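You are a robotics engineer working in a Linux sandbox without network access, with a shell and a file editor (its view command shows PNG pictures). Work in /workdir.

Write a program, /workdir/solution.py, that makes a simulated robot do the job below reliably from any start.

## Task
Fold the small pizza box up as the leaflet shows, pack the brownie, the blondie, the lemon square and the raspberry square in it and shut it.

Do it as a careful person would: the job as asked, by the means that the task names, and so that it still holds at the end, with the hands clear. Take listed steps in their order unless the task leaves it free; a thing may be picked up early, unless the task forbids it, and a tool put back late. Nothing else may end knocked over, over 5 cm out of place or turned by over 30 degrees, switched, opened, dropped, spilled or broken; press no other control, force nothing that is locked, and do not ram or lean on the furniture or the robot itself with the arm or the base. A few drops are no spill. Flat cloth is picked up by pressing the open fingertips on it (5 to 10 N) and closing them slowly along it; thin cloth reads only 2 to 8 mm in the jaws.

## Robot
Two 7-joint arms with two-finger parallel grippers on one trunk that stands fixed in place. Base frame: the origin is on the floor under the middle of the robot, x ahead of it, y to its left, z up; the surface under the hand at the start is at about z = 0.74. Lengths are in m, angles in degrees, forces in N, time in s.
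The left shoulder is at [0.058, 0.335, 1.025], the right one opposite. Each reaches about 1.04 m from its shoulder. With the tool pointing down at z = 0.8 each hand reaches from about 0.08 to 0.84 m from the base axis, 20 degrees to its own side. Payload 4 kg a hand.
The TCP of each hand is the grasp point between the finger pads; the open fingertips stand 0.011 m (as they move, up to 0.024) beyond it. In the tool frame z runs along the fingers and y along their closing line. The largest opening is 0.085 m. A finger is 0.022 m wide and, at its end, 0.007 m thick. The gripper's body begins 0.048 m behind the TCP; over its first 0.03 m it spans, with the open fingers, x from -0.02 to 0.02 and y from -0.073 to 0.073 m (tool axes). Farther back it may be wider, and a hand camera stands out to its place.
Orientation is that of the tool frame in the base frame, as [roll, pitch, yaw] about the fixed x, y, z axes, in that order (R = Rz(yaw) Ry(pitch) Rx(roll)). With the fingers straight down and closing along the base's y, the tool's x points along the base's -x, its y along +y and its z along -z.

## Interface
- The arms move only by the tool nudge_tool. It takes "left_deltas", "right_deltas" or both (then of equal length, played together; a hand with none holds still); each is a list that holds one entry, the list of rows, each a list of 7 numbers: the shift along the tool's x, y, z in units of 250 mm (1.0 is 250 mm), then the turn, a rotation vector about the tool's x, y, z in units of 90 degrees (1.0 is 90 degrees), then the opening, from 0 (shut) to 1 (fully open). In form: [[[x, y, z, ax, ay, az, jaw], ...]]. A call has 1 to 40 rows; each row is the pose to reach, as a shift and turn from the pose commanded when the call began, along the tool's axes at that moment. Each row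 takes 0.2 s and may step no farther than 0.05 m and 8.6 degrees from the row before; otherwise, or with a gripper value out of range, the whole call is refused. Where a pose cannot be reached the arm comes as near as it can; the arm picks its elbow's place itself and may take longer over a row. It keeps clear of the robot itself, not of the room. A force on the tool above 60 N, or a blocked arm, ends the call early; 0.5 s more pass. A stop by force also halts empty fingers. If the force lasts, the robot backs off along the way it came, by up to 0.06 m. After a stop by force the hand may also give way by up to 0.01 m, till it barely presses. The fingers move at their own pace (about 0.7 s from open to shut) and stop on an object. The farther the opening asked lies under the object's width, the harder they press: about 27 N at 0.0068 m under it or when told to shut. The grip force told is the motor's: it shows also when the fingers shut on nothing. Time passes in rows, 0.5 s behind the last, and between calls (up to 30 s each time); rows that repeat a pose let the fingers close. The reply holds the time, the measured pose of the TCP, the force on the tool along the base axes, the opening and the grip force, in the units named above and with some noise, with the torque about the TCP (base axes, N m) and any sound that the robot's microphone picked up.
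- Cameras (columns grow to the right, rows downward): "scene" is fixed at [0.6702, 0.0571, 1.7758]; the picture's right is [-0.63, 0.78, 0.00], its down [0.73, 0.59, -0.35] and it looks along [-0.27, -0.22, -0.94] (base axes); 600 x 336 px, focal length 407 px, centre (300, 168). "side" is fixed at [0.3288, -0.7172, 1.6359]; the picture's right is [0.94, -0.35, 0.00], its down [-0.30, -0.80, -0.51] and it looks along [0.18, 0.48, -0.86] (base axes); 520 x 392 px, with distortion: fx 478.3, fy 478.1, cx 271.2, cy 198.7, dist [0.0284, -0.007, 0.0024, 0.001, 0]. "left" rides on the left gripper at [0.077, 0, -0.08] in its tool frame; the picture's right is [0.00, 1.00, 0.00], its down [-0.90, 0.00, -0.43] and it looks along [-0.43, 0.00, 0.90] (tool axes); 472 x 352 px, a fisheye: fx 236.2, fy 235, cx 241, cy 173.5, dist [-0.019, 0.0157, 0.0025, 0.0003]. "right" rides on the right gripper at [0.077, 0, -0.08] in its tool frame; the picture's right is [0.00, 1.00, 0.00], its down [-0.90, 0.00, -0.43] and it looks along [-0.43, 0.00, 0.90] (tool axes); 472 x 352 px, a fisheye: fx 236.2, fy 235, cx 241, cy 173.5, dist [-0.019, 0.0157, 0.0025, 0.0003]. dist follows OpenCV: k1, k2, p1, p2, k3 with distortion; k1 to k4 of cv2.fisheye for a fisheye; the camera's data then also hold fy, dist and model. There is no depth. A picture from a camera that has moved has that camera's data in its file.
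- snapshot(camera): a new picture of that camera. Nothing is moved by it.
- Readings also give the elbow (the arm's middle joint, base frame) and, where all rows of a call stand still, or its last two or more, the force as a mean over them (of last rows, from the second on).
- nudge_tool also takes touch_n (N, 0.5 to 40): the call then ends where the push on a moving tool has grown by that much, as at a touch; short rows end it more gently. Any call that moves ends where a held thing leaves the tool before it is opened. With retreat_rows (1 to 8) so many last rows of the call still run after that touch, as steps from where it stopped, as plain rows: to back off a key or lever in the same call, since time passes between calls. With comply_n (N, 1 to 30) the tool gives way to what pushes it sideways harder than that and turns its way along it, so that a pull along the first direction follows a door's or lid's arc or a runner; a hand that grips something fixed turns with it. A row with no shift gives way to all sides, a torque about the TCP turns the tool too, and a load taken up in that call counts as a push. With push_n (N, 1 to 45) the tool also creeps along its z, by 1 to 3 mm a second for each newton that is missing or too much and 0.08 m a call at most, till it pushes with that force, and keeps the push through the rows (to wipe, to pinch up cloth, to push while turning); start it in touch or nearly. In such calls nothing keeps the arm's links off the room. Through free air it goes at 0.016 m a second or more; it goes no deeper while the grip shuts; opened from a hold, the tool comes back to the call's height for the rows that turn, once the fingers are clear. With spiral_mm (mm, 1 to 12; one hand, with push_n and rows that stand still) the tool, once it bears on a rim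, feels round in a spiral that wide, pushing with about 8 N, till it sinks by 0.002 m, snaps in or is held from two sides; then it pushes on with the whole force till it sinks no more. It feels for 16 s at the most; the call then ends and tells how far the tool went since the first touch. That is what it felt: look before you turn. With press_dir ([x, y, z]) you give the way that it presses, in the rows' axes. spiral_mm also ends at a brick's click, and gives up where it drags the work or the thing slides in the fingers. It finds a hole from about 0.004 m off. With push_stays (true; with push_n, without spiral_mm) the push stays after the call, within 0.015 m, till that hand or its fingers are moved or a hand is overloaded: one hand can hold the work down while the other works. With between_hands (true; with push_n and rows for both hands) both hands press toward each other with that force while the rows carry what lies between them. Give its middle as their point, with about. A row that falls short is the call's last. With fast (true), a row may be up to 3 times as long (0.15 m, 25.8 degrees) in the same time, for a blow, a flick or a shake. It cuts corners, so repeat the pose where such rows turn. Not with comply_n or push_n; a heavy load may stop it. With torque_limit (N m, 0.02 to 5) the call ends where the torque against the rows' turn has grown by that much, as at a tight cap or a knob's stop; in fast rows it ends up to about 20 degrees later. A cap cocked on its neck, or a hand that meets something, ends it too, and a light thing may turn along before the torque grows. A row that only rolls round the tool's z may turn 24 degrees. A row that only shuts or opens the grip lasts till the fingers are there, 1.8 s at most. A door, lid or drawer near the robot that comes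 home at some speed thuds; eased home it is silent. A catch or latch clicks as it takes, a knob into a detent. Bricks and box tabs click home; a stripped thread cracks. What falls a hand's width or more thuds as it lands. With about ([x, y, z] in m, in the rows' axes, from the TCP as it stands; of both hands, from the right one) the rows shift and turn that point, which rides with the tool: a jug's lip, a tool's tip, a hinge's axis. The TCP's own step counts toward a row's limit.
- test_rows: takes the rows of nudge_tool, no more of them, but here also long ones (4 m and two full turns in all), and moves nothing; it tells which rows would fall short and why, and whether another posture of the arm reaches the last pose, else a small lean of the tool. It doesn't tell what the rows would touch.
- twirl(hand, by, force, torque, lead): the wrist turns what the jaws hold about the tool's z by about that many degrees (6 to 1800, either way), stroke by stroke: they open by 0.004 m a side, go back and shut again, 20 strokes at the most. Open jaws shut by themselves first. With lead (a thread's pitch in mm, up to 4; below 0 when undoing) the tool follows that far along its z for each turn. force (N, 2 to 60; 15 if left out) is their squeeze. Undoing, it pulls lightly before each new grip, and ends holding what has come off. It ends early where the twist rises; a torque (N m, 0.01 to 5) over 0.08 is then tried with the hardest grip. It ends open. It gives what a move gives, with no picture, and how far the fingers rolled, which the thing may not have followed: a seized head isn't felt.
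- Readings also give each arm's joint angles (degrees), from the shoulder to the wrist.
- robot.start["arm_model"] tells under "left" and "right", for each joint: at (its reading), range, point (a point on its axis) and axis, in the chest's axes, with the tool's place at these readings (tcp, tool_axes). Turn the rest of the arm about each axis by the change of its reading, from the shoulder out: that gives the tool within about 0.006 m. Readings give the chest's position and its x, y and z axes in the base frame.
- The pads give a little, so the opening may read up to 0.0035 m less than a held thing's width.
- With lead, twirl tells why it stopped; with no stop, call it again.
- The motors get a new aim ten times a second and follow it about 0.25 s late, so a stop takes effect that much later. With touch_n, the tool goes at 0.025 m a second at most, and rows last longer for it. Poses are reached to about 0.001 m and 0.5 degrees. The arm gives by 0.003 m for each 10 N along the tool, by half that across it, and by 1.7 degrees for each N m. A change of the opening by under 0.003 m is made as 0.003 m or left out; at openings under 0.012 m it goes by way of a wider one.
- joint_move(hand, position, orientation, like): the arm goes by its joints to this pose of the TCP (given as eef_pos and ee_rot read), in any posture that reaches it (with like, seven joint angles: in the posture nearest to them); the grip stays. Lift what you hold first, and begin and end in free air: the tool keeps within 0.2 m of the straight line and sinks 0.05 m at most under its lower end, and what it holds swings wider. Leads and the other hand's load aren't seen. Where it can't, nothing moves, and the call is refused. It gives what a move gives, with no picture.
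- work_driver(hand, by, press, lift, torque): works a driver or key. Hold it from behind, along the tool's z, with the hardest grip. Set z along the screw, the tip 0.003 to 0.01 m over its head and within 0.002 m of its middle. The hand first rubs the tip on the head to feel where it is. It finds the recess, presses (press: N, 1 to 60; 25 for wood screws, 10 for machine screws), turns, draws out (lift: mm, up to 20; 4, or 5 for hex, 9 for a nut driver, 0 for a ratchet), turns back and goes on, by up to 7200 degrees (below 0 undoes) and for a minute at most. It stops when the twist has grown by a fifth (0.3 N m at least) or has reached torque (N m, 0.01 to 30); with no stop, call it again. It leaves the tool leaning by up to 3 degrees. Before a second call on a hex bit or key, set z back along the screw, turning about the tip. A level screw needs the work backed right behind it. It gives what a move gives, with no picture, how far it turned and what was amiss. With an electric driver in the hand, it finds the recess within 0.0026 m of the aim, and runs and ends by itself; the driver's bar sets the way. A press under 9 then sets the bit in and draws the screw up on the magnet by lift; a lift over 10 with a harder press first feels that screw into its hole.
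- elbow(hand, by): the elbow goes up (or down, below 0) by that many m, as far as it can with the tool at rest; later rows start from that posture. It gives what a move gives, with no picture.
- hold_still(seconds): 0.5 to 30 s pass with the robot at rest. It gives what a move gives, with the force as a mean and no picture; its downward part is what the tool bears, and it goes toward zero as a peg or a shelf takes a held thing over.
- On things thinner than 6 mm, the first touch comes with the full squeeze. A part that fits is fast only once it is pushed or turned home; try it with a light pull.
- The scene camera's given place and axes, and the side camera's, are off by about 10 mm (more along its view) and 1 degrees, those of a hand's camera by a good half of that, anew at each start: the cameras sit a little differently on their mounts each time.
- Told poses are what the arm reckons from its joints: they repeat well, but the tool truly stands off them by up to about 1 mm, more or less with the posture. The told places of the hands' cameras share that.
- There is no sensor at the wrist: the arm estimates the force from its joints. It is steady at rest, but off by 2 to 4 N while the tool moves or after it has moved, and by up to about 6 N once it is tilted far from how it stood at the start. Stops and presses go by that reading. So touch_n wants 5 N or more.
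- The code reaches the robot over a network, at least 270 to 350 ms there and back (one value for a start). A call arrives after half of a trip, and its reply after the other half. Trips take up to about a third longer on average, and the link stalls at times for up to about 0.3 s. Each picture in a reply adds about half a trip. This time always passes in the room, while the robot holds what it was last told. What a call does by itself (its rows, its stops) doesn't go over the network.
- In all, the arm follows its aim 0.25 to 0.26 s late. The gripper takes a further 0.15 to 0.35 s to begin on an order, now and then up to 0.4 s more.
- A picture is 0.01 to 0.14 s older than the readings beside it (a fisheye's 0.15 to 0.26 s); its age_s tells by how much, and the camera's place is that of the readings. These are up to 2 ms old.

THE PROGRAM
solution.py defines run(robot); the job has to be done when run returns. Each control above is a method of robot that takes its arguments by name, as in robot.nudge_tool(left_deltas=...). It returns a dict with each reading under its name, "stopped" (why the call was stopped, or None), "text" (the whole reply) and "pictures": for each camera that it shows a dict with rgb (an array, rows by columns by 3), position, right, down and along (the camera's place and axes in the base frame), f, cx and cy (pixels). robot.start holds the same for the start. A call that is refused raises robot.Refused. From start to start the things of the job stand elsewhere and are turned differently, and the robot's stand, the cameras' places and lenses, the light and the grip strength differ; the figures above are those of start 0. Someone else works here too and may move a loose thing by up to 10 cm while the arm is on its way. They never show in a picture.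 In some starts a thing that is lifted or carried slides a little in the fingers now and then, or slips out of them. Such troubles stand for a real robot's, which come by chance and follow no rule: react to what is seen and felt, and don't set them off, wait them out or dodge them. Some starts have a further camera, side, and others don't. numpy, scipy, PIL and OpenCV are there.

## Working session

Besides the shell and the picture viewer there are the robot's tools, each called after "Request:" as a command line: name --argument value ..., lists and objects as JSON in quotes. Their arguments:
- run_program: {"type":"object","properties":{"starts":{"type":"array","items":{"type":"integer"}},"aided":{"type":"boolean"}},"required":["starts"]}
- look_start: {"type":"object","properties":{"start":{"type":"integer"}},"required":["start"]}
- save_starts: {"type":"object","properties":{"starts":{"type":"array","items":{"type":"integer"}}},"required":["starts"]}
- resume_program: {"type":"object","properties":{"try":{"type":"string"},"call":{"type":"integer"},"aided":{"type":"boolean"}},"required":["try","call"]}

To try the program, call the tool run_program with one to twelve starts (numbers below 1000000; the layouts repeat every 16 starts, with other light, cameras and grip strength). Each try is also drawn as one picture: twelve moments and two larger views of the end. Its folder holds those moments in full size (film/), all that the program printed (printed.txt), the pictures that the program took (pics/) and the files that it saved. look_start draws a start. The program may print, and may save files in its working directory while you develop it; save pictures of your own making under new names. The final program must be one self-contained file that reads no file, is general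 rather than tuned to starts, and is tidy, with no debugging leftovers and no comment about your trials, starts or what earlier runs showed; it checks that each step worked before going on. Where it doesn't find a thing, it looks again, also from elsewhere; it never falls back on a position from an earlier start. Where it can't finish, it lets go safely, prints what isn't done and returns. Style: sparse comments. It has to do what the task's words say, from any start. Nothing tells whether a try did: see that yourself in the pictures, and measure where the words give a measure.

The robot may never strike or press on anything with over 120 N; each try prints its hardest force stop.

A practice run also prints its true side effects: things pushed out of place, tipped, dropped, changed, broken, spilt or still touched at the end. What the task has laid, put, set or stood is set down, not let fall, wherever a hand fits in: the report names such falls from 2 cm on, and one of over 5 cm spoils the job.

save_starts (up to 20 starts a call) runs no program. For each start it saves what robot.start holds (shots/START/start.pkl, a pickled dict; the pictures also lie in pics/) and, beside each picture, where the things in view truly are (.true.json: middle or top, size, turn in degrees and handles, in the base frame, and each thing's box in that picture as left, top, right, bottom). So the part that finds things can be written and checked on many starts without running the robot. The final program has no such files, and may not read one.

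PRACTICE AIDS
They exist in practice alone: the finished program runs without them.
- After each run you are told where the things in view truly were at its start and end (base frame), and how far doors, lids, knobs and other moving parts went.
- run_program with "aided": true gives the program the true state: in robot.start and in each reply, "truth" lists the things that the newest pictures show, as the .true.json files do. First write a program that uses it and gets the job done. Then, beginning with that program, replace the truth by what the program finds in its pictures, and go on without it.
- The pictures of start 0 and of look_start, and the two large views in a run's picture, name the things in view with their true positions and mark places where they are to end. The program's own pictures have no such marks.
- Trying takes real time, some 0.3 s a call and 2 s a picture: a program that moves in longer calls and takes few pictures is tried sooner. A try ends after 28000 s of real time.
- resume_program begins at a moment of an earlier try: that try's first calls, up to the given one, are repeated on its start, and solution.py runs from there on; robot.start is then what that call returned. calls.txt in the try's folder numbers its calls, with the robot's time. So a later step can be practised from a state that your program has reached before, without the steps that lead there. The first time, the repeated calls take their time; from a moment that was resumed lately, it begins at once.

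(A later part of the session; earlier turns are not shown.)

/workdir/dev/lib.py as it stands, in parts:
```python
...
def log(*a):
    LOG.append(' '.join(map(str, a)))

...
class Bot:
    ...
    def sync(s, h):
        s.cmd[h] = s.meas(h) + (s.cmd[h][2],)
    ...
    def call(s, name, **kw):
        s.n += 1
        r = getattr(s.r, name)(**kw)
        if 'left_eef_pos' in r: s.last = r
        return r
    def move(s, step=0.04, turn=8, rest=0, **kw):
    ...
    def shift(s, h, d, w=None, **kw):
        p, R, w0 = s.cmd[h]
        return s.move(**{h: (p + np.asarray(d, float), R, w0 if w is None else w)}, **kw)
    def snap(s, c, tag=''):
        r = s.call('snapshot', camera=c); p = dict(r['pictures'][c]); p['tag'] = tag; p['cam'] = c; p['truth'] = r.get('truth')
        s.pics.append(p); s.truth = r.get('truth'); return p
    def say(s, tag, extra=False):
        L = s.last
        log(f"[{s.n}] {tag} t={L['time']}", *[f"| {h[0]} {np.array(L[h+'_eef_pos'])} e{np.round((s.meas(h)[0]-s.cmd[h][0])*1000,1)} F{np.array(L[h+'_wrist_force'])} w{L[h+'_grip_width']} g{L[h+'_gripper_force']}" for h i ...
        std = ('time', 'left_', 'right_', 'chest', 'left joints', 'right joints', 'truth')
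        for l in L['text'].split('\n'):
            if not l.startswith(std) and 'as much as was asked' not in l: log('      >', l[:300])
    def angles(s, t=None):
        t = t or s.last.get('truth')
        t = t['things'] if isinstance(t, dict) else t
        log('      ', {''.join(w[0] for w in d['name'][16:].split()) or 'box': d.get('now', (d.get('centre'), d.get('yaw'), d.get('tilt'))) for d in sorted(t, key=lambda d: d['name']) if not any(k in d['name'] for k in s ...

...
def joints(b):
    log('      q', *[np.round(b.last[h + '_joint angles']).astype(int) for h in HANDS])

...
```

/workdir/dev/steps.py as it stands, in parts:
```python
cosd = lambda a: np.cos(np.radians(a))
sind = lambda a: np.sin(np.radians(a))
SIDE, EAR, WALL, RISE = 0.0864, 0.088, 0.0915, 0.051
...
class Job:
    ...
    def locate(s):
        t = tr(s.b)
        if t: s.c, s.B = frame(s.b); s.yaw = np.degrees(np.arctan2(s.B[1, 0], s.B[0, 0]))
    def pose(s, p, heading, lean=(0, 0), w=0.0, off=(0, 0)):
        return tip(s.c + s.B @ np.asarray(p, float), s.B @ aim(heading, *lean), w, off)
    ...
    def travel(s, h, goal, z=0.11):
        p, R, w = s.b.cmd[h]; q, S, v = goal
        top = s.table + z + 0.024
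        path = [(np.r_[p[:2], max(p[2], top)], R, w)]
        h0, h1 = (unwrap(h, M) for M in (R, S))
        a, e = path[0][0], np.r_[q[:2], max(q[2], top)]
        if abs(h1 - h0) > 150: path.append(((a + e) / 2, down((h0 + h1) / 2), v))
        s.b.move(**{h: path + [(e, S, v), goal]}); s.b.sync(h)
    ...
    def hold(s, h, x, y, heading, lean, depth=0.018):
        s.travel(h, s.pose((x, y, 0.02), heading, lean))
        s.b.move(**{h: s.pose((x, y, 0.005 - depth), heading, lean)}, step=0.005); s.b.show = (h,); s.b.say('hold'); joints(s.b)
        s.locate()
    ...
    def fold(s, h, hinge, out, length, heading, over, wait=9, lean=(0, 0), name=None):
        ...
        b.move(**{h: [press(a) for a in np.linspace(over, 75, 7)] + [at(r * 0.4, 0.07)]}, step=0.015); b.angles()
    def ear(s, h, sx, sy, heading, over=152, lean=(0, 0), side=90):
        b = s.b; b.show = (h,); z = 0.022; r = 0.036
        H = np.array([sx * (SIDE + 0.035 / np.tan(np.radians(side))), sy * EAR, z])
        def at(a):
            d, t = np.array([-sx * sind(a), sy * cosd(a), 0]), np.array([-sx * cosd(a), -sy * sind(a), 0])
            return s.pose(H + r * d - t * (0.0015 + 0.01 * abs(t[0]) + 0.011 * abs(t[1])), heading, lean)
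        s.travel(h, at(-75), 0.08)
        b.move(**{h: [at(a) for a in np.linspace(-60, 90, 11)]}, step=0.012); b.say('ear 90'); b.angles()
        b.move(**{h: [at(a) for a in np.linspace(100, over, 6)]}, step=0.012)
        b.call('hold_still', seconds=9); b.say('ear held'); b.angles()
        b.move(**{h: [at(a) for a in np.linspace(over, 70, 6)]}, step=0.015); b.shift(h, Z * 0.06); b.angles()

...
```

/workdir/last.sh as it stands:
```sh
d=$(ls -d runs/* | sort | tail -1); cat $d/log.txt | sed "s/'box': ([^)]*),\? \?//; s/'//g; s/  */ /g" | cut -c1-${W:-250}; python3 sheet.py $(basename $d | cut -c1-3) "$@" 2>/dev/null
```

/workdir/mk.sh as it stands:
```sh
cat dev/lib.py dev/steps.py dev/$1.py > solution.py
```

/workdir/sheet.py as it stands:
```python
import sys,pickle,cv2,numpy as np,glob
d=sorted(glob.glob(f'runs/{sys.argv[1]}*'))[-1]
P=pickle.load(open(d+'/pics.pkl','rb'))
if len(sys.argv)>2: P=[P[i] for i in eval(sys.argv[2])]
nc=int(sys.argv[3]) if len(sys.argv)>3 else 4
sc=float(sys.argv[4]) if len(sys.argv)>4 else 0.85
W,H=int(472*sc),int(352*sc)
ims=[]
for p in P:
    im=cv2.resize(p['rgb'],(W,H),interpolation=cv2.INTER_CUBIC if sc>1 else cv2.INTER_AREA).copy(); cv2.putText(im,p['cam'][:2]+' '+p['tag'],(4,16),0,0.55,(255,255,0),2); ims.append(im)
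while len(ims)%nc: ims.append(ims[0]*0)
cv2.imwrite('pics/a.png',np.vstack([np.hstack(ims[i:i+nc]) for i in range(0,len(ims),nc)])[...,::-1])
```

Request:
resume_program --try "022_start0" --call 101 --aided true

```text
start 0: the program ran to its end; ended at 361 s after 18 calls; force stops 0; side effects: bake box front is still touched; bake box inner is still touched; picture: runs/024_start0/film.png
truly, at the start (base frame, m): small pizza box middle [0.404, -0.208, 0.741], turned -162.0 degrees; brownie middle [0.428, 0.1, 0.762], turned 12.0 degrees; small pizza box inside top [0.404, -0.209, 0.743], turned -162.0 degrees; blondie middle [0.513, 0.114, 0.762], turned 5.0 degrees; lemon square middle [0.412, 0.199, 0.762], turned 7.0 degrees; raspberry square middle [0.497, 0.213, 0.762], turned 14.0 degrees; small pizza box left side middle [0.51, -0.172, 0.741], turned to 0.0 degrees (shut 90.0, open 0.0); small pizza box left back ear middle [0.547, -0.283, 0.741], turned to 0.0 degrees (shut 90.0, open 0.0); small pizza box back wall middle [0.441, -0.319, 0.741], turned to -0.0 degrees (shut 90.0, open 0.0); small pizza box left front ear middle [0.473, -0.061, 0.741], turned to -0.0 degrees (shut 90.0, open 0.0); small pizza box front wall middle [0.367, -0.096, 0.741], turned to -0.0 degrees (shut 90.0, open 0.0); pizza box leaflet middle [0.76, -0.247, 0.873], turned -80.0 degrees; small pizza box left lid wing middle [0.574, -0.396, 0.741], turned to 0.0 degrees (shut 90.0, open 0.0); small pizza box wall top middle [0.358, -0.069, 0.741], turned to -0.0 degrees (shut 90.0, open 0.0); small pizza box right side middle [0.297, -0.243, 0.741], turned to 0.0 degrees (shut 90.0, open 0.0); small pizza box lid middle [0.476, -0.425, 0.741],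 turned to 0.0 degrees (shut 90.0, open 0.0)
truly, at the end (base frame, m): small pizza box middle [0.434, -0.188, 0.742], turned -179.0 degrees; brownie middle [0.428, 0.1, 0.762], turned 12.0 degrees; small pizza box inside top [0.434, -0.189, 0.743], turned -179.0 degrees; blondie middle [0.513, 0.114, 0.762], turned 5.0 degrees; lemon square middle [0.412, 0.199, 0.762], turned 7.0 degrees; raspberry square middle [0.497, 0.213, 0.762], turned 14.0 degrees; small pizza box inner wall middle [0.433, -0.114, 0.779], turned to 92.6 degrees (shut 90.0, open 0.0); small pizza box front wall middle [0.432, -0.094, 0.767], turned to 85.1 degrees (shut 90.0, open 0.0); small pizza box wall top middle [0.432, -0.094, 0.795], turned to 48.2 degrees (shut 90.0, open 0.0); small pizza box left front ear middle [0.489, -0.098, 0.767], turned to 89.4 degrees (shut 90.0, open 0.0); small pizza box right side middle [0.349, -0.19, 0.767], turned to 91.7 degrees (shut 90.0, open 0.0); small pizza box left side middle [0.521, -0.186, 0.767], turned to 90.7 degrees (shut 90.0, open 0.0); small pizza box left back ear middle [0.494, -0.273, 0.767], turned to 92.3 degrees (shut 90.0, open 0.0); small pizza box right back ear middle [0.379, -0.28, 0.766], turned to 84.1 degrees (shut 90.0, open 0.0); small pizza box back wall middle [0.437, -0.305, 0.741], turned to -0.0 degrees (shut 90.0, open 0.0); cooling board middle [0.463, 0.156, 0.745], turned 9.0 degrees
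truly, parts that move: small pizza box left side turns from 90 (shut) to 0 (open) degrees: 0 at the start, 0 to 90.8 on the way, 90.7 at the end; small pizza box left back ear turns from 90 (shut) to 0 (open) degrees: 0 at the start, 0 to 92.6 on the way, 92.3 at the end; small pizza box back wall turns from 90 (shut) to 0 (open) degrees: -0 at the start, -1.4 to 0.2 on the way, -0 at the end; small pizza box left front ear turns from 90 (shut) to 0 (open) degrees: -0 at the start, -0 to 90 on the way, 89.4 at the end; small pizza box front wall turns from 90 (shut) to 0 (open) degrees: -0 at the start, -0 to 90.6 on the way, 85.1 at the end; small pizza box left lid wing turns from 90 (shut) to 0 (open) degrees: 0 at the start, 0 to 0 on the way, 0 at the end; small pizza box wall top turns from 90 (shut) to 0 (open) degrees: -0 at the start, -0 to 70.5 on the way, 48.2 at the end; small pizza box right side turns from 90 (shut) to 0 (open) degrees: 0 at the start, 0 to 91.8 on the way, 91.7 at the end
```

```bash
cd /workdir; sh last.sh "[0,1,2]" 3 1
```

```text
[4] up t=333.8 | l [ 0.4388 -0.1105 0.777 ] e[ 0.5 -0.1 0.9] F[-2. -1.2 -1.5] w0.0093 g26.9 | r [ 0.4127 -0.2583 0.8241] e[ 0. -0.1 -0.1] F[-2.1 0.6 0.3] w0.0 g21.5 
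 {fw: 90.6, iw: 121.9, lfe: 90.0, ls: 90.7, l: -0.4, rs: 91.8, wt: 57.5}
[5] over t=337.5 | l [ 0.4389 -0.1104 0.777 ] e[0.6 0. 0.9] F[ 0.4 0.6 -0.5] w0.0093 g27.1 | r [ 0.3496 -0.1128 0.8395] e[0. 0. 0.] F[ 0.9 -0.9 -1.9] w0.0 g21.6 
 q [ 35 68 -17 49 -1 82 -44] [ 40 24 2 122 3 31 -130]
CALL 5
[6] press 0.058 t=339.7 | l [ 0.4388 -0.1103 0.7756] e[ 0.5 0.1 -0.5] F[-1.2 0.9 -5. ] w0.0093 g27.0 | r [ 0.3504 -0.1136 0.8233] e[ 0.6 -0.6 1.1] F[0.2 0. 4.3] w0.0 g17.3 
 {fw: 90.5, iw: 120.8, lfe: 90.0, ls: 90.7, rs: 91.8, wt: 58.6}
[7] press 0.052 t=341.3 | l [ 0.4396 -0.1103 0.7749] e[ 1.3 0.1 -1.2] F[ 2.4 0.5 -7.6] w0.0093 g26.7 | r [ 0.3503 -0.1131 0.8206] e[ 0.5 -0.1 4.4] F[-2.1 -1.8 13.5] w0.0 g16.5 
 {fw: 90.5, iw: 120.3, lfe: 89.9, ls: 90.7, rs: 91.8, wt: 59.2}
[8] press 0.047 t=342.9 | l [ 0.4396 -0.1103 0.775 ] e[ 1.3 0.1 -1.1] F[ 3.1 0.7 -7.8] w0.0093 g26.7 | r [ 0.3502 -0.1129 0.8204] e[0.4 0.1 9.2] F[-3.5 -3.3 22.9] w0.0 g16.9 
 {fw: 90.5, iw: 119.7, lfe: 90.0, ls: 90.7, rs: 91.8, wt: 59.7}
[9] press 0.042 t=344.5 | l [ 0.4398 -0.11 0.7749] e[ 1.5 0.4 -1.2] F[ 3.6 0.7 -8.6] w0.0093 g26.5 | r [ 0.3502 -0.1124 0.8204] e[ 0.4 0.6 14.2] F[-5.5 -5. 34.9] w0.0 g16.7 
 {fw: 90.5, iw: 119.2, lfe: 90.0, ls: 90.8, rs: 91.8, wt: 60.3}
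[10] press 0.038 t=346.1 | l [ 0.44 -0.1096 0.7748] e[ 1.7 0.8 -1.3] F[ 4.3 0.9 -9.2] w0.0093 g26.6 | r [ 0.3505 -0.1123 0.8203] e[ 0.7 0.7 18.1] F[-7.2 -4.6 43.8] w0.0 g16.5 
 {fw: 90.5, iw: 118.6, lfe: 89.9, ls: 90.8, rs: 91.7, wt: 60.9}
[13] loosen 0.009 t=348.9 | l [ 0.4382 -0.1098 0.7781] e[-0.1 0.6 2. ] F[-0.1 1.2 2.1] w0.0113 g6.0 | r [ 0.3531 -0.1121 0.8193] e[ 3.3 0.9 17.1] F[-3.4 -3.8 40.1] w0.0 g16.5 
 {fw: 89.8, iw: 107.9, lfe: 89.6, ls: 90.8, rs: 91.7, wt: 69.9}
[14] loosen 0.013 t=350.7 | l [ 0.4382 -0.1105 0.7773] e[-0.1 -0.1 1.2] F[ 1.1 -1.5 -1.1] w0.0136 g0.0 | r [ 0.3532 -0.1117 0.8193] e[ 3.4 1.3 17.1] F[-3.5 -3.2 39.9] w0.0 g17.2 
 {fw: 89.7, iw: 107.4, lfe: 89.6, ls: 90.8, rs: 91.7, wt: 70.4}
 {fw: 89.7, iw: 107.1, lfe: 89.6, ls: 90.8, rs: 91.7, wt: 70.5}
[16] unpress t=357.8 | l [ 0.4385 -0.1106 0.777 ] e[ 0.2 -0.2 0.9] F[ 0.5 -0.9 -0.8] w0.0128 g1.2 | r [ 0.35 -0.1133 0.844 ] e[ 0.2 -0.3 -0.2] F[-0.2 -0.1 -1.7] w0.0 g21.5 
 {fw: 89.9, iw: 112.5, lfe: 89.6, ls: 90.8, rs: 91.7, wt: 62.5}
[17] open t=360.0 | l [ 0.4386 -0.1107 0.7772] e[ 0.3 -0.3 1.1] F[ 0.3 -1.9 0.3] w0.0409 g0.5 | r [ 0.35 -0.1133 0.844 ] e[ 0.2 -0.3 -0.2] F[-0.1 0. -1.6] w0.0 g22.3 
 {fw: 85.1, iw: 92.6, lfe: 89.4, ls: 90.7, rs: 91.7, wt: 48.2}
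```

```bash
cd /workdir; cat runs/022_start0/log.txt | sed "s/'box': ([^)]*),\? \?//; s/'//g; s/  */ /g; s/lfe: [0-9.]*, ls: [0-9.]*, rfe: [0-9.]*, rs: [0-9.]*,//" | cut -c1-150; python3 - <<'E'
import json
t=json.load(open('shots/0/pics/000_scene.true.json')) if False else None
import glob
f=glob.glob('shots/0/pics/*scene*.true.json')[0]
d=json.load(open(f))
d=d['things'] if isinstance(d,dict) else d
for x in d:
    if any(k in x['name'] for k in ('wall top','inner','front wall','lid')) : print(x)
E
```

```text
 {lfe: 87.7, ls: 91.2, rfe: 88.9, rs: 84.8}
 {lfe: 87.7, ls: 91.1, rfe: 88.9, rs: 91.9}
CALL 4
[7] lift t=260.9 | l [ 0.4028 -0.0156 0.8033] e[0.9 7.1 2.9] F[-1.1 12.3 10.5] w0.0 g14.9 
 {iw: 40.0,  wt: 12.1}
 {iw: 18.3,  wt: 1.4}
CALL 8
[9] curl 0 16 t=264.5 | l [0.4016 0.0043 0.7776] e[-0.1 12. 2.2] F[-2.2 19.2 10.3] w0.0 g15.5 
 {iw: 30.7,  wt: 2.6}
[10] curl 6 28 t=266.1 | l [ 0.4023 -0.0127 0.7931] e[0.5 3.1 0.2] F[0.5 5.7 1.6] w0.0 g15.8 
 {fw: 2.4, iw: 45.2,  wt: 13.5}
[11] curl 15 42 t=267.7 | l [ 0.4022 -0.0272 0.8122] e[ 0.2 1.6 -0.1] F[ 1.7 4.4 -0.3] w0.0 g15.2 
 {fw: 16.2, iw: 46.1,  wt: 13.7}
[12] curl 35 52 t=269.9 | l [ 0.4021 -0.0562 0.8371] e[-0.4 -0.2 0.2] F[1.2 1.8 1.3] w0.0 g15.7 
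 {fw: 42.7, iw: 40.4,  wt: 11.6}
[13] curl 60 55 t=272.1 | l [ 0.4025 -0.0919 0.8498] e[-0.6 -0.3 -0.2] F[2.1 2.5 0.8] w0.0 g15.0 
 {fw: 68.7, iw: 35.6,  wt: 9.4}
[14] curl 90 55 t=274.6 | l [ 0.4033 -0.1333 0.8446] e[-0.6 1. -0.1] F[-0.8 3.2 2.9] w0.0 g15.4 
 {fw: 90.5, iw: 40.8,  wt: 12.7}
[15] curl 93 80 t=276.2 | l [ 0.4032 -0.1436 0.8291] e[-0.8 -0.2 1.5] F[0.9 3.9 1.7] w0.0 g15.7 
 {fw: 90.5, iw: 56.1,  wt: 24.6}
[16] curl 93 100 t=277.6 | l [ 0.4033 -0.145 0.8169] e[-0.7 -0.9 2.7] F[-1.1 1.6 6. ] w0.0 g15.3 
 {fw: 90.5, iw: 69.1,  wt: 32.5}
[17] curl 93 115 t=278.8 | l [ 0.4035 -0.1437 0.8078] e[-0.5 -2. 3.3] F[-0.8 1.2 6.9] w0.0 g15.3 
 {fw: 90.5, iw: 84.3,  wt: 34.6}
[18] curl 93 130 t=280.0 | l [ 0.4035 -0.1395 0.7987] e[-0.4 -2.6 2.9] F[ 0.7 -0.6 2.8] w0.0 g15.4 
 {fw: 85.1, iw: 103.5,  wt: 33.6}
 {fw: 84.6, iw: 104.0,  wt: 33.5}
 {fw: 46.8, iw: 61.1,  wt: 16.9}
CALL 23
 q [ -6 64 -52 117 13 -8 -30] [-43 52 -48 123 30 22 -20]
[25] upright t=298.8 | l [ 0.4044 -0.126 0.8216] e[0.7 0.2 0.5] F[0.6 3.2 0.6] w0.0847 g1.1 
 {fw: 89.2, iw: 61.1,  wt: 16.8}
[27] pinch 50 t=301.4 | l [ 0.4038 -0.1078 0.8141] e[0.4 0.3 0.4] F[-1.2 2.9 1.8] w0.0545 g0.4 
 {fw: 89.8, iw: 61.1,  wt: 16.8}
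[28] pinch 75 t=304.0 | l [ 0.4038 -0.1168 0.811 ] e[ 0.2 0.1 -0.4] F[ 2.3 3.2 -0.3] w0.0508 g1.0 
 {fw: 89.9, iw: 61.9,  wt: 16.9}
[29] pinch 100 t=306.4 | l [ 0.4039 -0.1227 0.806 ] e[0.2 0.4 1.3] F[-0.5 3.5 5.1] w0.0455 g2.1 
 {fw: 90.5, iw: 78.4,  wt: 21.6}
[30] pinch 120 t=308.2 | l [ 0.4046 -0.1233 0.7988] e[0.9 0.3 2.8] F[0.4 3.3 4.8] w0.0412 g2.0 
 {fw: 90.5, iw: 91.3,  wt: 25.2}
[31] pinch 140 t=310.0 | l [ 0.4048 -0.1197 0.7914] e[1.2 1. 3.9] F[-0.6 5.8 5.5] w0.0325 g3.0 
 {fw: 90.5, iw: 106.4,  wt: 29.3}
[32] pinch 155 t=312.6 | l [ 0.4048 -0.116 0.7866] e[0. 0. 0.] F[0.5 3.4 1.5] w0.0249 g2.2 STOP
 > stopped in row 4 (left hand): the held thing left the tool; the commanded pose is now the measured one
 {fw: 88.7, iw: 123.5,  wt: 26.9}
[33] pinch 168 t=314.2 | l [ 0.405 -0.114 0.7809] e[ 1.5 -0.6 0.7] F[1.7 0.3 2.7] w0.0183 g8.2 
 {fw: 90.5, iw: 131.9,  wt: 31.2}
[34] pinch 180 t=316.3 | l [ 0.4042 -0.11 0.7806] e[ 0.8 -1.3 1.8] F[ 1.4 -1. 2.7] w0.0136 g13.9 
 {fw: 90.6, iw: 127.3,  wt: 44.2}
[35] shut t=318.3 | l [ 0.404 -0.111 0.7796] e[0.5 0. 3.4] F[0. 0.5 8.9] w0.0093 g24.1 
 {fw: 90.6, iw: 121.6,  wt: 57.7}
[36] wait t=324.1 | l [ 0.404 -0.111 0.7795] e[0.5 0. 3.3] F[0.3 0.5 8.8] w0.0093 g24.8 
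 {fw: 90.5, iw: 120.7,  wt: 58.7}
CALL 37
[38] open t=326.4 | l [ 0.4036 -0.1117 0.7774] e[ 0.1 -0.7 -0.3] F[-0.3 -0.9 1.5] w0.0304 g1.0 
 {fw: 89.2, iw: 114.8,  wt: 47.8}
 {fw: 52.2, iw: 73.7,  wt: 32.5}
CALL 40
{'name': 'small pizza box front wall', 'centre': [0.367, -0.096, 0.741], 'moves': 'turns', 'axis': [0.95, 0.32, 0.0], 'pivot': [0.375, -0.121, 0.741], 'now': -0.0, 'shut_open': [90.0, 0.0], 'box': [303, 153, 342, 218]}
{'name': 'small pizza box left lid wing', 'centre': [0.574, -0.396, 0.741], 'handles': [[0.592, -0.403, 0.741]], 'moves': 'turns', 'axis': [0.32, -0.95, 0.0], 'pivot': [0.554, -0.399, 0.741], 'now': 0.0, 'shut_open': [90.0, 0.0], 'box': [164, 159, 219, 187]}
{'name': 'small pizza box wall top', 'centre': [0.358, -0.069, 0.741], 'moves': 'turns', 'axis': [0.95, 0.32, 0.0], 'pivot': [0.359, -0.072, 0.741], 'now': -0.0, 'shut_open': [90.0, 0.0], 'box': [322, 160, 344, 217]}
{'name': 'small pizza box lid', 'centre': [0.476, -0.425, 0.741], 'moves': 'turns', 'axis': [-0.95, -0.32, 0.0], 'pivot': [0.449, -0.343, 0.741], 'now': 0.0, 'shut_open': [90.0, 0.0], 'box': [163, 108, 226, 180]}
```

View /workdir/pics/a.png

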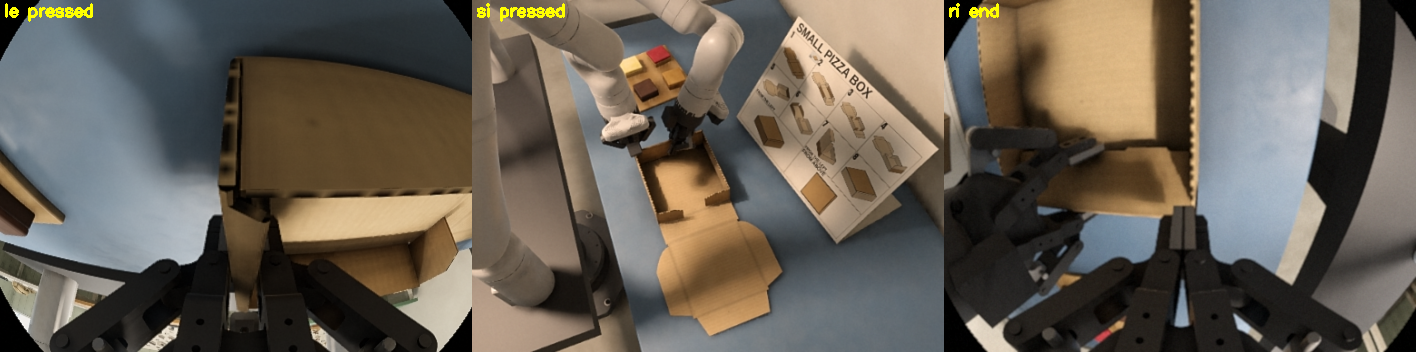

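```bash
cd /workdir; tail -22 runs/024_start0/calls.txt | cut -c1-120; cat > dev/e16.py <<'E'
def main(b):
    j = Job(b); b.mute = ('back', 'side', 'ear')
    b.cmd['left'] = b.cmd['left'][:2] + (0.0,); b.cmd['right'] = b.cmd['right'][:2] + (0.0,)
    b.snap('side'); j.locate(); log(j.c, j.yaw)
    at = lambda z, y=0.087: j.pose((-0.06, y, z), -90, (-2, 0), off=(0, 0))
    b.shift('left', Z * 0, w=0.012, rest=4); b.say(f'loosen'); b.angles()
    b.move(right=at(0.075)); b.sync('right'); b.say('over'); joints(b)
    for z in (0.052, 0.047, 0.042, 0.038):
        b.move(right=at(z), step=0.004, rest=2); b.say(f'press {z}'); b.angles()
    for w in (0.009, 0, 0.010, 0, 0.01, 0):
        b.shift('left', Z * 0, w=w, rest=4); b.say(f'jaw {w}'); b.angles()
    b.snap('left', 'pressed'); b.snap('right', 'pressed')
    b.move(right=at(0.08), step=0.01); b.say('unpress'); b.angles()
    b.shift('left', Z * 0, w=0.04, rest=4); b.say('open'); b.angles()
    b.snap('right', 'end')
E
sh mk.sh e16
```

```text
98 316.3 s nudge_tool
99 318.3 s nudge_tool
100 324.1 s hold_still
101 324.4 s snapshot
102 326.5 s nudge_tool
103 329.6 s nudge_tool
104 331.2 s nudge_tool
105 333.8 s nudge_tool
106 337.5 s nudge_tool
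107 339.7 s nudge_tool
108 341.3 s nudge_tool
109 342.9 s nudge_tool
110 344.5 s nudge_tool
111 346.1 s nudge_tool
112 346.4 s snapshot
113 346.9 s snapshot
114 348.9 s nudge_tool
115 350.7 s nudge_tool
116 355.5 s hold_still
117 357.8 s nudge_tool
118 360.0 s nudge_tool
119 360.3 s snapshot
```

Request:
resume_program --try "024_start0" --call 106 --aided true

```text
start 0: the program ran to its end; ended at 366 s after 18 calls; force stops 0; side effects: none; picture: runs/025_start0/film.png
truly, at the start (base frame, m): small pizza box middle [0.404, -0.208, 0.741], turned -162.0 degrees; brownie middle [0.428, 0.1, 0.762], turned 12.0 degrees; small pizza box inside top [0.404, -0.209, 0.743], turned -162.0 degrees; blondie middle [0.513, 0.114, 0.762], turned 5.0 degrees; lemon square middle [0.412, 0.199, 0.762], turned 7.0 degrees; raspberry square middle [0.497, 0.213, 0.762], turned 14.0 degrees; small pizza box left side middle [0.51, -0.172, 0.741], turned to 0.0 degrees (shut 90.0, open 0.0); small pizza box left back ear middle [0.547, -0.283, 0.741], turned to 0.0 degrees (shut 90.0, open 0.0); small pizza box back wall middle [0.441, -0.319, 0.741], turned to -0.0 degrees (shut 90.0, open 0.0); small pizza box left front ear middle [0.473, -0.061, 0.741], turned to -0.0 degrees (shut 90.0, open 0.0); small pizza box front wall middle [0.367, -0.096, 0.741], turned to -0.0 degrees (shut 90.0, open 0.0); pizza box leaflet middle [0.76, -0.247, 0.873], turned -80.0 degrees; small pizza box left lid wing middle [0.574, -0.396, 0.741], turned to 0.0 degrees (shut 90.0, open 0.0); small pizza box wall top middle [0.358, -0.069, 0.741], turned to -0.0 degrees (shut 90.0, open 0.0); small pizza box right side middle [0.297, -0.243, 0.741], turned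 to 0.0 degrees (shut 90.0, open 0.0); small pizza box lid middle [0.476, -0.425, 0.741], turned to 0.0 degrees (shut 90.0, open 0.0)
truly, at the end (base frame, m): small pizza box middle [0.432, -0.199, 0.742], turned -179.0 degrees; brownie middle [0.428, 0.1, 0.762], turned 12.0 degrees; small pizza box inside top [0.432, -0.201, 0.743], turned -179.0 degrees; blondie middle [0.513, 0.114, 0.762], turned 5.0 degrees; lemon square middle [0.412, 0.199, 0.762], turned 7.0 degrees; raspberry square middle [0.497, 0.213, 0.762], turned 14.0 degrees; small pizza box inner wall middle [0.431, -0.114, 0.768], turned to 90.8 degrees (shut 90.0, open 0.0); small pizza box front wall middle [0.431, -0.107, 0.767], turned to 89.5 degrees (shut 90.0, open 0.0); small pizza box wall top middle [0.431, -0.11, 0.793], turned to 88.4 degrees (shut 90.0, open 0.0); small pizza box left front ear middle [0.488, -0.11, 0.767], turned to 89.6 degrees (shut 90.0, open 0.0); small pizza box left side middle [0.518, -0.198, 0.767], turned to 90.7 degrees (shut 90.0, open 0.0); small pizza box right side middle [0.346, -0.2, 0.767], turned to 91.5 degrees (shut 90.0, open 0.0); small pizza box left back ear middle [0.491, -0.285, 0.767], turned to 92.4 degrees (shut 90.0, open 0.0); small pizza box right back ear middle [0.376, -0.291, 0.766], turned to 84.1 degrees (shut 90.0, open 0.0); small pizza box back wall middle [0.433, -0.316, 0.742], turned to -0.2 degrees (shut 90.0, open 0.0); cooling board middle [0.463, 0.156, 0.745], turned 9.0 degrees
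truly, parts that move: small pizza box left side turns from 90 (shut) to 0 (open) degrees: 0 at the start, 0 to 90.7 on the way, 90.7 at the end; small pizza box left back ear turns from 90 (shut) to 0 (open) degrees: 0 at the start, 0 to 92.6 on the way, 92.4 at the end; small pizza box back wall turns from 90 (shut) to 0 (open) degrees: -0 at the start, -1.4 to 0.7 on the way, -0.2 at the end; small pizza box left front ear turns from 90 (shut) to 0 (open) degrees: -0 at the start, -0 to 90 on the way, 89.6 at the end; small pizza box front wall turns from 90 (shut) to 0 (open) degrees: -0 at the start, -0 to 90.6 on the way, 89.5 at the end; small pizza box left lid wing turns from 90 (shut) to 0 (open) degrees: 0 at the start, 0 to 0 on the way, 0 at the end; small pizza box wall top turns from 90 (shut) to 0 (open) degrees: -0 at the start, -0 to 90 on the way, 88.4 at the end; small pizza box right side turns from 90 (shut) to 0 (open) degrees: 0 at the start, 0 to 91.8 on the way, 91.5 at the end
```

```bash
cd /workdir; sh last.sh "[1,2,3]" 3 1
```

```text
[ 0.432 -0.199 0.74 ] 1.0
[2] loosen t=339.8 | l [ 0.4389 -0.1106 0.7766] e[ 0. -0.1 -0.2] F[0. 0.4 0.3] w0.0119 g4.1 | r [ 0.3496 -0.113 0.8397] e[ 0.2 -0.2 0.3] F[ 0.5 -1. -1.6] w0.0 g21.9 
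 {fw: 90.5, iw: 122.3, wt: 53.3}
[3] over t=340.8 | l [ 0.4388 -0.1107 0.7767] e[-0.1 -0.2 -0.1] F[-0.3 0. 0.9] w0.0119 g3.4 | r [ 0.3703 -0.1134 0.8388] e[0. 0. 0.] F[ 0.1 -0.4 0. ] w0.0 g21.7 
 q [ 35 68 -17 49 -1 82 -44] [ 36 26 0 118 2 34 -126]
[4] press 0.052 t=343.2 | l [ 0.439 -0.1097 0.7756] e[ 0.1 0.8 -1.2] F[-0.1 0.7 0.1] w0.0113 g2.7 | r [ 0.3706 -0.1129 0.8212] e[1. 0.2 5. ] F[ 0.1 -0.4 8.6] w0.0 g17.4 
 {fw: 90.5, iw: 121.0, wt: 55.6}
[5] press 0.047 t=344.8 | l [ 0.4387 -0.1098 0.7761] e[-0.2 0.7 -0.7] F[-0.9 1.5 -0.2] w0.0107 g2.0 | r [ 0.371 -0.1128 0.8197] e[1.4 0.3 8.5] F[-0.4 -2.7 17.7] w0.0 g16.7 
 {fw: 89.9, iw: 109.5, wt: 68.2}
[6] press 0.042 t=346.4 | l [ 0.4387 -0.1097 0.7761] e[-0.2 0.8 -0.7] F[-0.3 1.8 0. ] w0.0113 g2.6 | r [ 0.3711 -0.1128 0.8194] e[ 1.5 0.3 13.2] F[-2.4 -4. 29.6] w0.0 g17.1 
 {fw: 89.8, iw: 108.0, wt: 69.8}
[7] press 0.038 t=348.0 | l [ 0.4386 -0.1099 0.7763] e[-0.3 0.6 -0.5] F[ 0. 1.9 -0.2] w0.0113 g2.6 | r [ 0.3712 -0.1126 0.8194] e[ 1.6 0.5 17.2] F[-4.1 -5.2 38.6] w0.0 g16.8 
 {fw: 89.8, iw: 107.8, wt: 69.9}
[8] jaw 0.009 t=350.2 | l [ 0.4387 -0.1097 0.7764] e[-0.2 0.8 -0.4] F[ 1.3 1.9 -0.1] w0.0113 g7.0 | r [ 0.3712 -0.1124 0.8194] e[ 1.6 0.7 17.2] F[-4.2 -4.8 38.5] w0.0 g17.0 
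 {fw: 89.8, iw: 107.9, wt: 69.9}
[9] jaw 0 t=352.6 | l [ 0.4389 -0.1091 0.7762] e[ 0. 1.4 -0.6] F[2. 3.4 0.5] w0.0096 g27.0 | r [ 0.3714 -0.1127 0.8193] e[ 1.8 0.4 17.1] F[-4.3 -4.8 39.3] w0.0 g17.1 
 {fw: 90.0, iw: 110.1, wt: 70.0}
[10] jaw 0.01 t=354.4 | l [ 0.4385 -0.1096 0.7765] e[-0.4 0.9 -0.3] F[ 0.5 1.3 -1.1] w0.0107 g1.6 | r [ 0.3713 -0.1131 0.8176] e[ 1.7 -0. 15.4] F[-5.1 -3.9 35.6] w0.0 g16.7 
 > heard: click, click
 {fw: 89.5, iw: 91.7, wt: 88.8}
[11] jaw 0 t=356.7 | l [ 0.4385 -0.1089 0.7764] e[-0.4 1.6 -0.4] F[-0.6 1.4 0.1] w0.0096 g27.2 | r [ 0.3715 -0.1131 0.8176] e[ 1.9 -0. 15.4] F[-4.6 -3.1 34.5] w0.0 g16.8 
 {fw: 89.5, iw: 91.6, wt: 88.9}
[12] jaw 0.01 t=358.5 | l [ 0.4389 -0.1094 0.7765] e[ 0. 1.1 -0.3] F[ 1.6 0.1 -3.6] w0.0107 g0.9 | r [ 0.3715 -0.1129 0.8175] e[ 1.9 0.2 15.3] F[-4.2 -3.4 34.5] w0.0 g16.5 
 {fw: 89.5, iw: 90.6, wt: 89.9}
[13] jaw 0 t=360.7 | l [ 0.4389 -0.1088 0.7765] e[ 0. 1.7 -0.3] F[ 1.8 3.1 -1.5] w0.0096 g26.9 | r [ 0.3715 -0.1129 0.8175] e[ 1.9 0.2 15.3] F[-3.5 -3.3 34.6] w0.0 g17.4 
 {fw: 89.5, iw: 90.6, wt: 90.0}
[16] unpress t=363.4 | l [ 0.4385 -0.1107 0.7767] e[-0.4 -0.2 -0.1] F[ 0.4 -1. -1.8] w0.0096 g26.5 | r [ 0.3699 -0.1134 0.8444] e[ 0.3 -0.3 0.2] F[ 0.2 -2.2 -1.2] w0.0 g21.8 
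 {fw: 89.5, iw: 90.6, wt: 89.9}
[17] open t=365.6 | l [ 0.4385 -0.1107 0.7768] e[-0.4 -0.2 0. ] F[ 1.8 -0.2 -3.3] w0.0403 g0.0 | r [ 0.3699 -0.1133 0.8442] e[ 0.3 -0.2 -0. ] F[ 0.2 -2.2 -1.2] w0.0 g21.4 
 {fw: 89.5, iw: 90.8, wt: 88.4}
```

```bash
cd /workdir
cat >> dev/steps.py <<'E'

def lid(j):
    j.hold('left', 0, -0.2, -90, (0, 33), 0.02)
    j.fold('right', (0.0825, -0.25), (1, 0), 0.0395, -90, 172, lean=(0, -15))
    j.fold('right', (-0.0825, -0.25), (-1, 0), 0.0395, -90, 172, lean=(0, -15))
    j.fold('right', (0, -0.3155), (0, -1), 0.0425, 0, 176)
E
cat > dev/e17.py <<'E'
def main(b):
    j = Job(b); b.mute = ('front', 'side', 'ear', 'inner', 'top')
    b.cmd['right'] = b.cmd['right'][:2] + (0.0,)
    b.snap('side'); j.locate(); log(j.c, j.yaw)
    j.travel('right', j.pose((0.1, -0.36, 0.1), -90)); b.shift('left', Z * 0.08)
    lid(j); log('CALL', b.n)
    b.snap('side', 'end'); b.snap('right', 'end'); b.snap('left', 'end'); b.angles()
E
sh mk.sh e17
```

```text
(no output)
```

Request:
resume_program --try "025_start0" --call 124 --aided true

```text
start 0: the program ran to its end; ended at 484 s after 31 calls; force stops 0; side effects: bake box lid is still touched; picture: runs/026_start0/film.png
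truly, at the start (base frame, m): small pizza box middle [0.404, -0.208, 0.741], turned -162.0 degrees; brownie middle [0.428, 0.1, 0.762], turned 12.0 degrees; small pizza box inside top [0.404, -0.209, 0.743], turned -162.0 degrees; blondie middle [0.513, 0.114, 0.762], turned 5.0 degrees; lemon square middle [0.412, 0.199, 0.762], turned 7.0 degrees; raspberry square middle [0.497, 0.213, 0.762], turned 14.0 degrees; small pizza box left side middle [0.51, -0.172, 0.741], turned to 0.0 degrees (shut 90.0, open 0.0); small pizza box left back ear middle [0.547, -0.283, 0.741], turned to 0.0 degrees (shut 90.0, open 0.0); small pizza box back wall middle [0.441, -0.319, 0.741], turned to -0.0 degrees (shut 90.0, open 0.0); small pizza box left front ear middle [0.473, -0.061, 0.741], turned to -0.0 degrees (shut 90.0, open 0.0); small pizza box front wall middle [0.367, -0.096, 0.741], turned to -0.0 degrees (shut 90.0, open 0.0); pizza box leaflet middle [0.76, -0.247, 0.873], turned -80.0 degrees; small pizza box left lid wing middle [0.574, -0.396, 0.741], turned to 0.0 degrees (shut 90.0, open 0.0); small pizza box wall top middle [0.358, -0.069, 0.741], turned to -0.0 degrees (shut 90.0, open 0.0); small pizza box right side middle [0.297, -0.243, 0.741], turned to 0.0 degrees (shut 90.0, open 0.0); small pizza box lid middle [0.476, -0.425, 0.741], turned to 0.0 degrees (shut 90.0, open 0.0)
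truly, at the end (base frame, m): small pizza box middle [0.442, -0.199, 0.742], turned -178.0 degrees; brownie middle [0.428, 0.1, 0.762], turned 12.0 degrees; small pizza box inside top [0.442, -0.201, 0.743], turned -178.0 degrees; blondie middle [0.513, 0.114, 0.762], turned 5.0 degrees; lemon square middle [0.412, 0.199, 0.762], turned 7.0 degrees; raspberry square middle [0.497, 0.213, 0.762], turned 14.0 degrees; small pizza box lid middle [0.448, -0.429, 0.741], turned to 0.0 degrees (shut 90.0, open 0.0); small pizza box back wall middle [0.445, -0.317, 0.741], turned to -0.0 degrees (shut 90.0, open 0.0); small pizza box lid flap middle [0.45, -0.51, 0.762], turned to 103.1 degrees (shut 90.0, open 0.0); small pizza box left lid wing middle [0.53, -0.43, 0.761], turned to 89.8 degrees (shut 90.0, open 0.0); small pizza box right back ear middle [0.387, -0.292, 0.766], turned to 84.1 degrees (shut 90.0, open 0.0); small pizza box right lid wing middle [0.347, -0.435, 0.745], turned to 9.4 degrees (shut 90.0, open 0.0); small pizza box left back ear middle [0.502, -0.285, 0.767], turned to 92.4 degrees (shut 90.0, open 0.0); small pizza box left side middle [0.528, -0.197, 0.767], turned to 90.7 degrees (shut 90.0, open 0.0); small pizza box right side middle [0.356, -0.202, 0.767], turned to 91.4 degrees (shut 90.0, open 0.0); small pizza box inner wall middle [0.439, -0.115, 0.768], turned to 90.8 degrees (shut 90.0, open 0.0)
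truly, parts that move: small pizza box left side turns from 90 (shut) to 0 (open) degrees: 0 at the start, 0 to 90.7 on the way, 90.7 at the end; small pizza box left back ear turns from 90 (shut) to 0 (open) degrees: 0 at the start, 0 to 92.4 on the way, 92.4 at the end; small pizza box back wall turns from 90 (shut) to 0 (open) degrees: -0 at the start, -1.3 to 0.7 on the way, -0 at the end; small pizza box left front ear turns from 90 (shut) to 0 (open) degrees: -0 at the start, -0 to 90 on the way, 89.6 at the end; small pizza box front wall turns from 90 (shut) to 0 (open) degrees: -0 at the start, -0 to 90.5 on the way, 89.5 at the end; small pizza box left lid wing turns from 90 (shut) to 0 (open) degrees: 0 at the start, 0 to 151.3 on the way, 89.8 at the end; small pizza box wall top turns from 90 (shut) to 0 (open) degrees: -0 at the start, -0 to 90 on the way, 88.4 at the end; small pizza box right side turns from 90 (shut) to 0 (open) degrees: 0 at the start, 0 to 91.8 on the way, 91.4 at the end
```

```bash
cd /workdir; sh last.sh "[1,2,3]" 3 1
```

```text
[ 0.432 -0.199 0.74 ] 1.0
[5] hold t=379.4 | l [ 0.4383 -0.3888 0.7684] e[ 3. -3. 23.1] F[-1.8 8.9 22.1] w0.0 g16.7 
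 q [ 44 73 -35 51 21 34 27] [-23 40 4 84 -3 56 -61]
[7] lift t=389.1 | r [ 0.5563 -0.4599 0.7829] e[ 7.7 -3.6 2.7] F[13.1 -5.7 0.4] w0.0 g21.9 
 {llw: 23.4, rlw: 0.1}
 {llw: 8.0, rlw: 0.1}
[9] up t=394.5 | r [ 0.5353 -0.4573 0.801 ] e[ 8.3 -0.6 10.1] F[ 8.9 -1.7 15.1] w0.0 g20.8 
 {bw: -0.1, llw: 70.7, l: 0.1, lf: 0.1, rlw: 0.1}
[11] held t=407.1 | r [ 0.5017 -0.4577 0.7752] e[ 1.8 -0.6 5. ] F[-0.1 -0.4 10.3] w0.0 g21.1 
 {bw: -0.1, llw: 151.3, l: 0.1, lf: 0.1, rlw: 0.1}
 {bw: -0.1, llw: 89.8, l: 0.1, lf: 0.1, rlw: 0.1}
[14] lift t=420.3 | r [ 0.3271 -0.4606 0.7807] e[ 0.7 -0.4 0.5] F[-1.7 -0.7 -0.9] w0.0 g20.8 
 {llw: 89.8, lf: 0.1}
 {llw: 89.8, lf: 0.1}
[16] lift t=429.1 | r [ 0.3234 -0.4609 0.7797] e[-6.4 -0.8 -0.5] F[-12. -5.3 -1.3] w0.0 g21.2 
 {llw: 89.8, lf: 0.1, rlw: 18.2}
 {llw: 89.8, lf: 0.1, rlw: 4.3}
[18] up t=434.5 | r [ 0.3489 -0.4595 0.7912] e[0.9 0.3 0.3] F[-1.1 -2.1 0.3] w0.0 g21.1 
 {llw: 89.8, lf: 0.1, rlw: 9.3}
[20] held t=447.1 | r [ 0.3761 -0.4598 0.7709] e[ 1.1 -0.5 0.7] F[-1.3 -0.6 1.8] w0.0 g21.4 
 {llw: 89.8, lf: 0.1, rlw: 9.3}
 {llw: 89.8, lf: 0.1, rlw: 9.3}
[23] lift t=461.6 | r [ 0.4385 -0.5571 0.785 ] e[-0.6 -8.5 2.4] F[ -0.8 -12. 2.8] w0.0 g21.4 
 {llw: 89.8, lf: 30.0, rlw: 9.4}
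 {llw: 89.8, lf: 12.0, rlw: 9.4}
[25] up t=467.0 | r [ 0.4389 -0.5255 0.7945] e[ 0.3 -1. -0.2] F[ 1.8 -3.3 -1.7] w0.0 g21.7 
 {llw: 89.8, lf: 95.7, rlw: 9.4}
[27] held t=479.6 | r [ 0.4382 -0.4932 0.7702] e[0.1 0.9 0.9] F[1.1 0.9 3.6] w0.0 g21.4 
 {llw: 89.8, lf: 172.0, rlw: 9.4}
 {llw: 89.8, lf: 103.1, rlw: 9.4}
CALL 28
 {llw: 89.8, lf: 103.1, rlw: 9.4}
```

```bash
cd /workdir; grep -o "'box': ([^)]*)" runs/026_start0/log.txt; ls runs/026_start0 runs/026_start0/film; tail -32 runs/026_start0/calls.txt | head -12
```

```text
'box': ([0.434, -0.204, 0.742], 179.0, 0)
'box': ([0.434, -0.204, 0.742], 179.0, 0)
'box': ([0.435, -0.205, 0.742], 179.0, 0)
'box': ([0.435, -0.205, 0.742], 179.0, 0)
'box': ([0.435, -0.205, 0.742], 179.0, 0)
'box': ([0.442, -0.204, 0.742], 179.0, 0)
'box': ([0.442, -0.204, 0.742], 179.0, 0)
'box': ([0.445, -0.201, 0.742], -179.0, 0)
'box': ([0.445, -0.201, 0.742], -179.0, 0)
'box': ([0.443, -0.202, 0.742], -178.0, 0)
'box': ([0.443, -0.202, 0.742], -178.0, 0)
'box': ([0.443, -0.202, 0.742], -178.0, 0)
'box': ([0.442, -0.2, 0.742], -178.0, 0)
'box': ([0.442, -0.2, 0.742], -178.0, 0)
'box': ([0.442, -0.199, 0.742], -178.0, 0)
'box': ([0.442, -0.199, 0.742], -178.0, 0)
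'box': ([0.442, -0.199, 0.742], -178.0, 0)
'box': ([0.442, -0.199, 0.742], -178.0, 0)
runs/026_start0:
calls.txt
film
film.png
log.txt
pics
pics.pkl
printed.txt
solution.py

runs/026_start0/film:
00_334s.png
01_353s.png
02_353s.png
03_372s.png
04_394s.png
05_394s.png
06_420s.png
07_420s.png
08_447s.png
09_480s.png
10_480s.png
11_484s.png
124 365.9 s snapshot
125 366.4 s snapshot
126 370.3 s nudge_tool
127 372.3 s nudge_tool
128 377.2 s nudge_tool
129 379.4 s nudge_tool
130 381.6 s nudge_tool
131 389.1 s nudge_tool
132 390.9 s nudge_tool
133 394.5 s nudge_tool
134 397.3 s nudge_tool
135 407.1 s hold_still
```

View /workdir/pics/a.png

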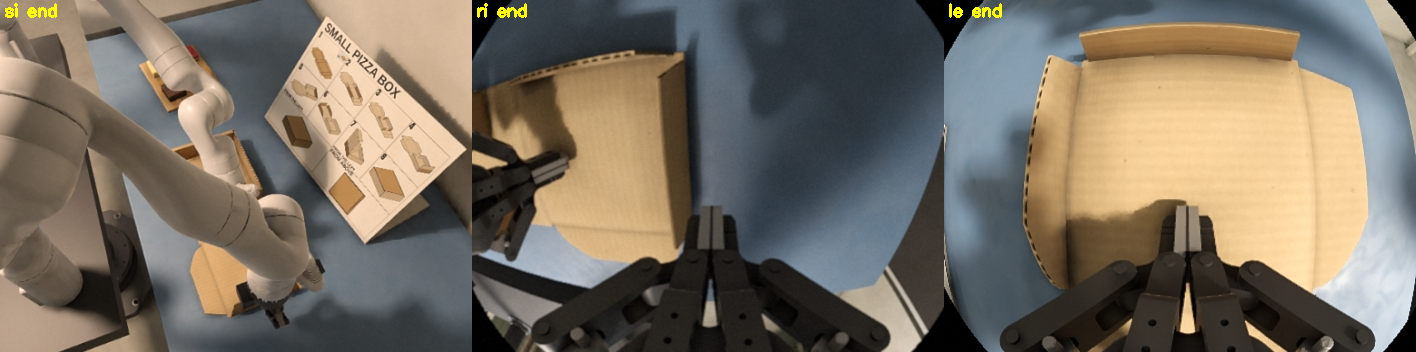

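```bash
cd /workdir
cat > dev/e17.py <<'E'
def main(b):
    j = Job(b); b.mute = ('front', 'side', 'ear', 'inner', 'top')
    b.cmd['right'] = b.cmd['right'][:2] + (0.0,); b.cmd['left'] = b.cmd['left'][:2] + (0.0,)
    b.shift('left', Z * 0.04); b.sync('left'); j.locate()
    j.hold('left', 0, -0.22, -90, (0, 36), 0.026); j.locate()
    j.fold('right', (-0.0825, -0.228), (-1, 0), 0.0395, -90, 170, lean=(0, -18)); j.locate()
    j.fold2('right', (0.0825, -0.228), (1, 0), 0.0395, -90, 170, lean=(0, -18)); j.locate()
    log('CALL', b.n)
    j.travel('right', j.pose((0, -0.36, 0.08), 0))
    j.hold('left', 0, 0.0, -90, (0, 36), 0.02); j.locate(); b.show = ('right',)
    # pinch the flap and lift
    R = 0.224
    def at(a, lean, w):
        return j.pose((0, -WALL - R * cosd(a) + 0.012 * sind(a + 12), R * sind(a) + 0.012 * cosd(a + 12)), 0, (0, lean), w)
    j.travel('right', at(0, 8, 0.04), 0.08); b.move(right=at(0, 8, 0.0), rest=4); b.say('pinched'); b.angles()
    for a in (10, 20, 30, 40):
        b.move(right=at(a, min(a + 8, 35), 0.0), step=0.015); b.say(f'lift {a}'); b.angles()
    b.call('hold_still', seconds=6); b.angles(); b.snap('side')
    b.move(right=at(25, 28, 0.0), step=0.015); b.move(right=at(25, 28, 0.05), rest=4); b.angles()
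    b.shift('right', Z * 0.08); b.angles(); b.snap('side'); b.snap('left')
    log('CALL', b.n)
E
python3 - <<'E'
s=open('/workdir/dev/steps.py').read()
s=s.replace("    def ear(s,","""    def fold2(s, h, hinge, out, length, heading, over, wait=9, lean=(0, 0)):
        b = s.b; b.show = (h,)
        H, n = np.r_[hinge, 0.0], np.r_[out, 0.0]
        at = lambda r, z: s.pose(H + n * (r + 0.007) + Z * z, heading, lean)
        r = length - 0.012
        s.travel(h, at(0.015, 0.028), 0.08)
        press = lambda a: at(r * cosd(a) + 0.0015 * sind(a), 0.0015 + r * sind(a) - 0.0015 * cosd(a))
        b.move(**{h: [press(a) for a in np.linspace(95, over, 10)]}, step=0.008); b.call('hold_still', seconds=wait); b.say('held'); b.angles()
        b.move(**{h: [press(a) for a in np.linspace(over, 75, 7)] + [at(r * 0.4, 0.07)]}, step=0.015); b.angles()
    def ear(s,""")
open('/workdir/dev/steps.py','w').write(s)
E
sh mk.sh e17
```

```text
(no output)
```

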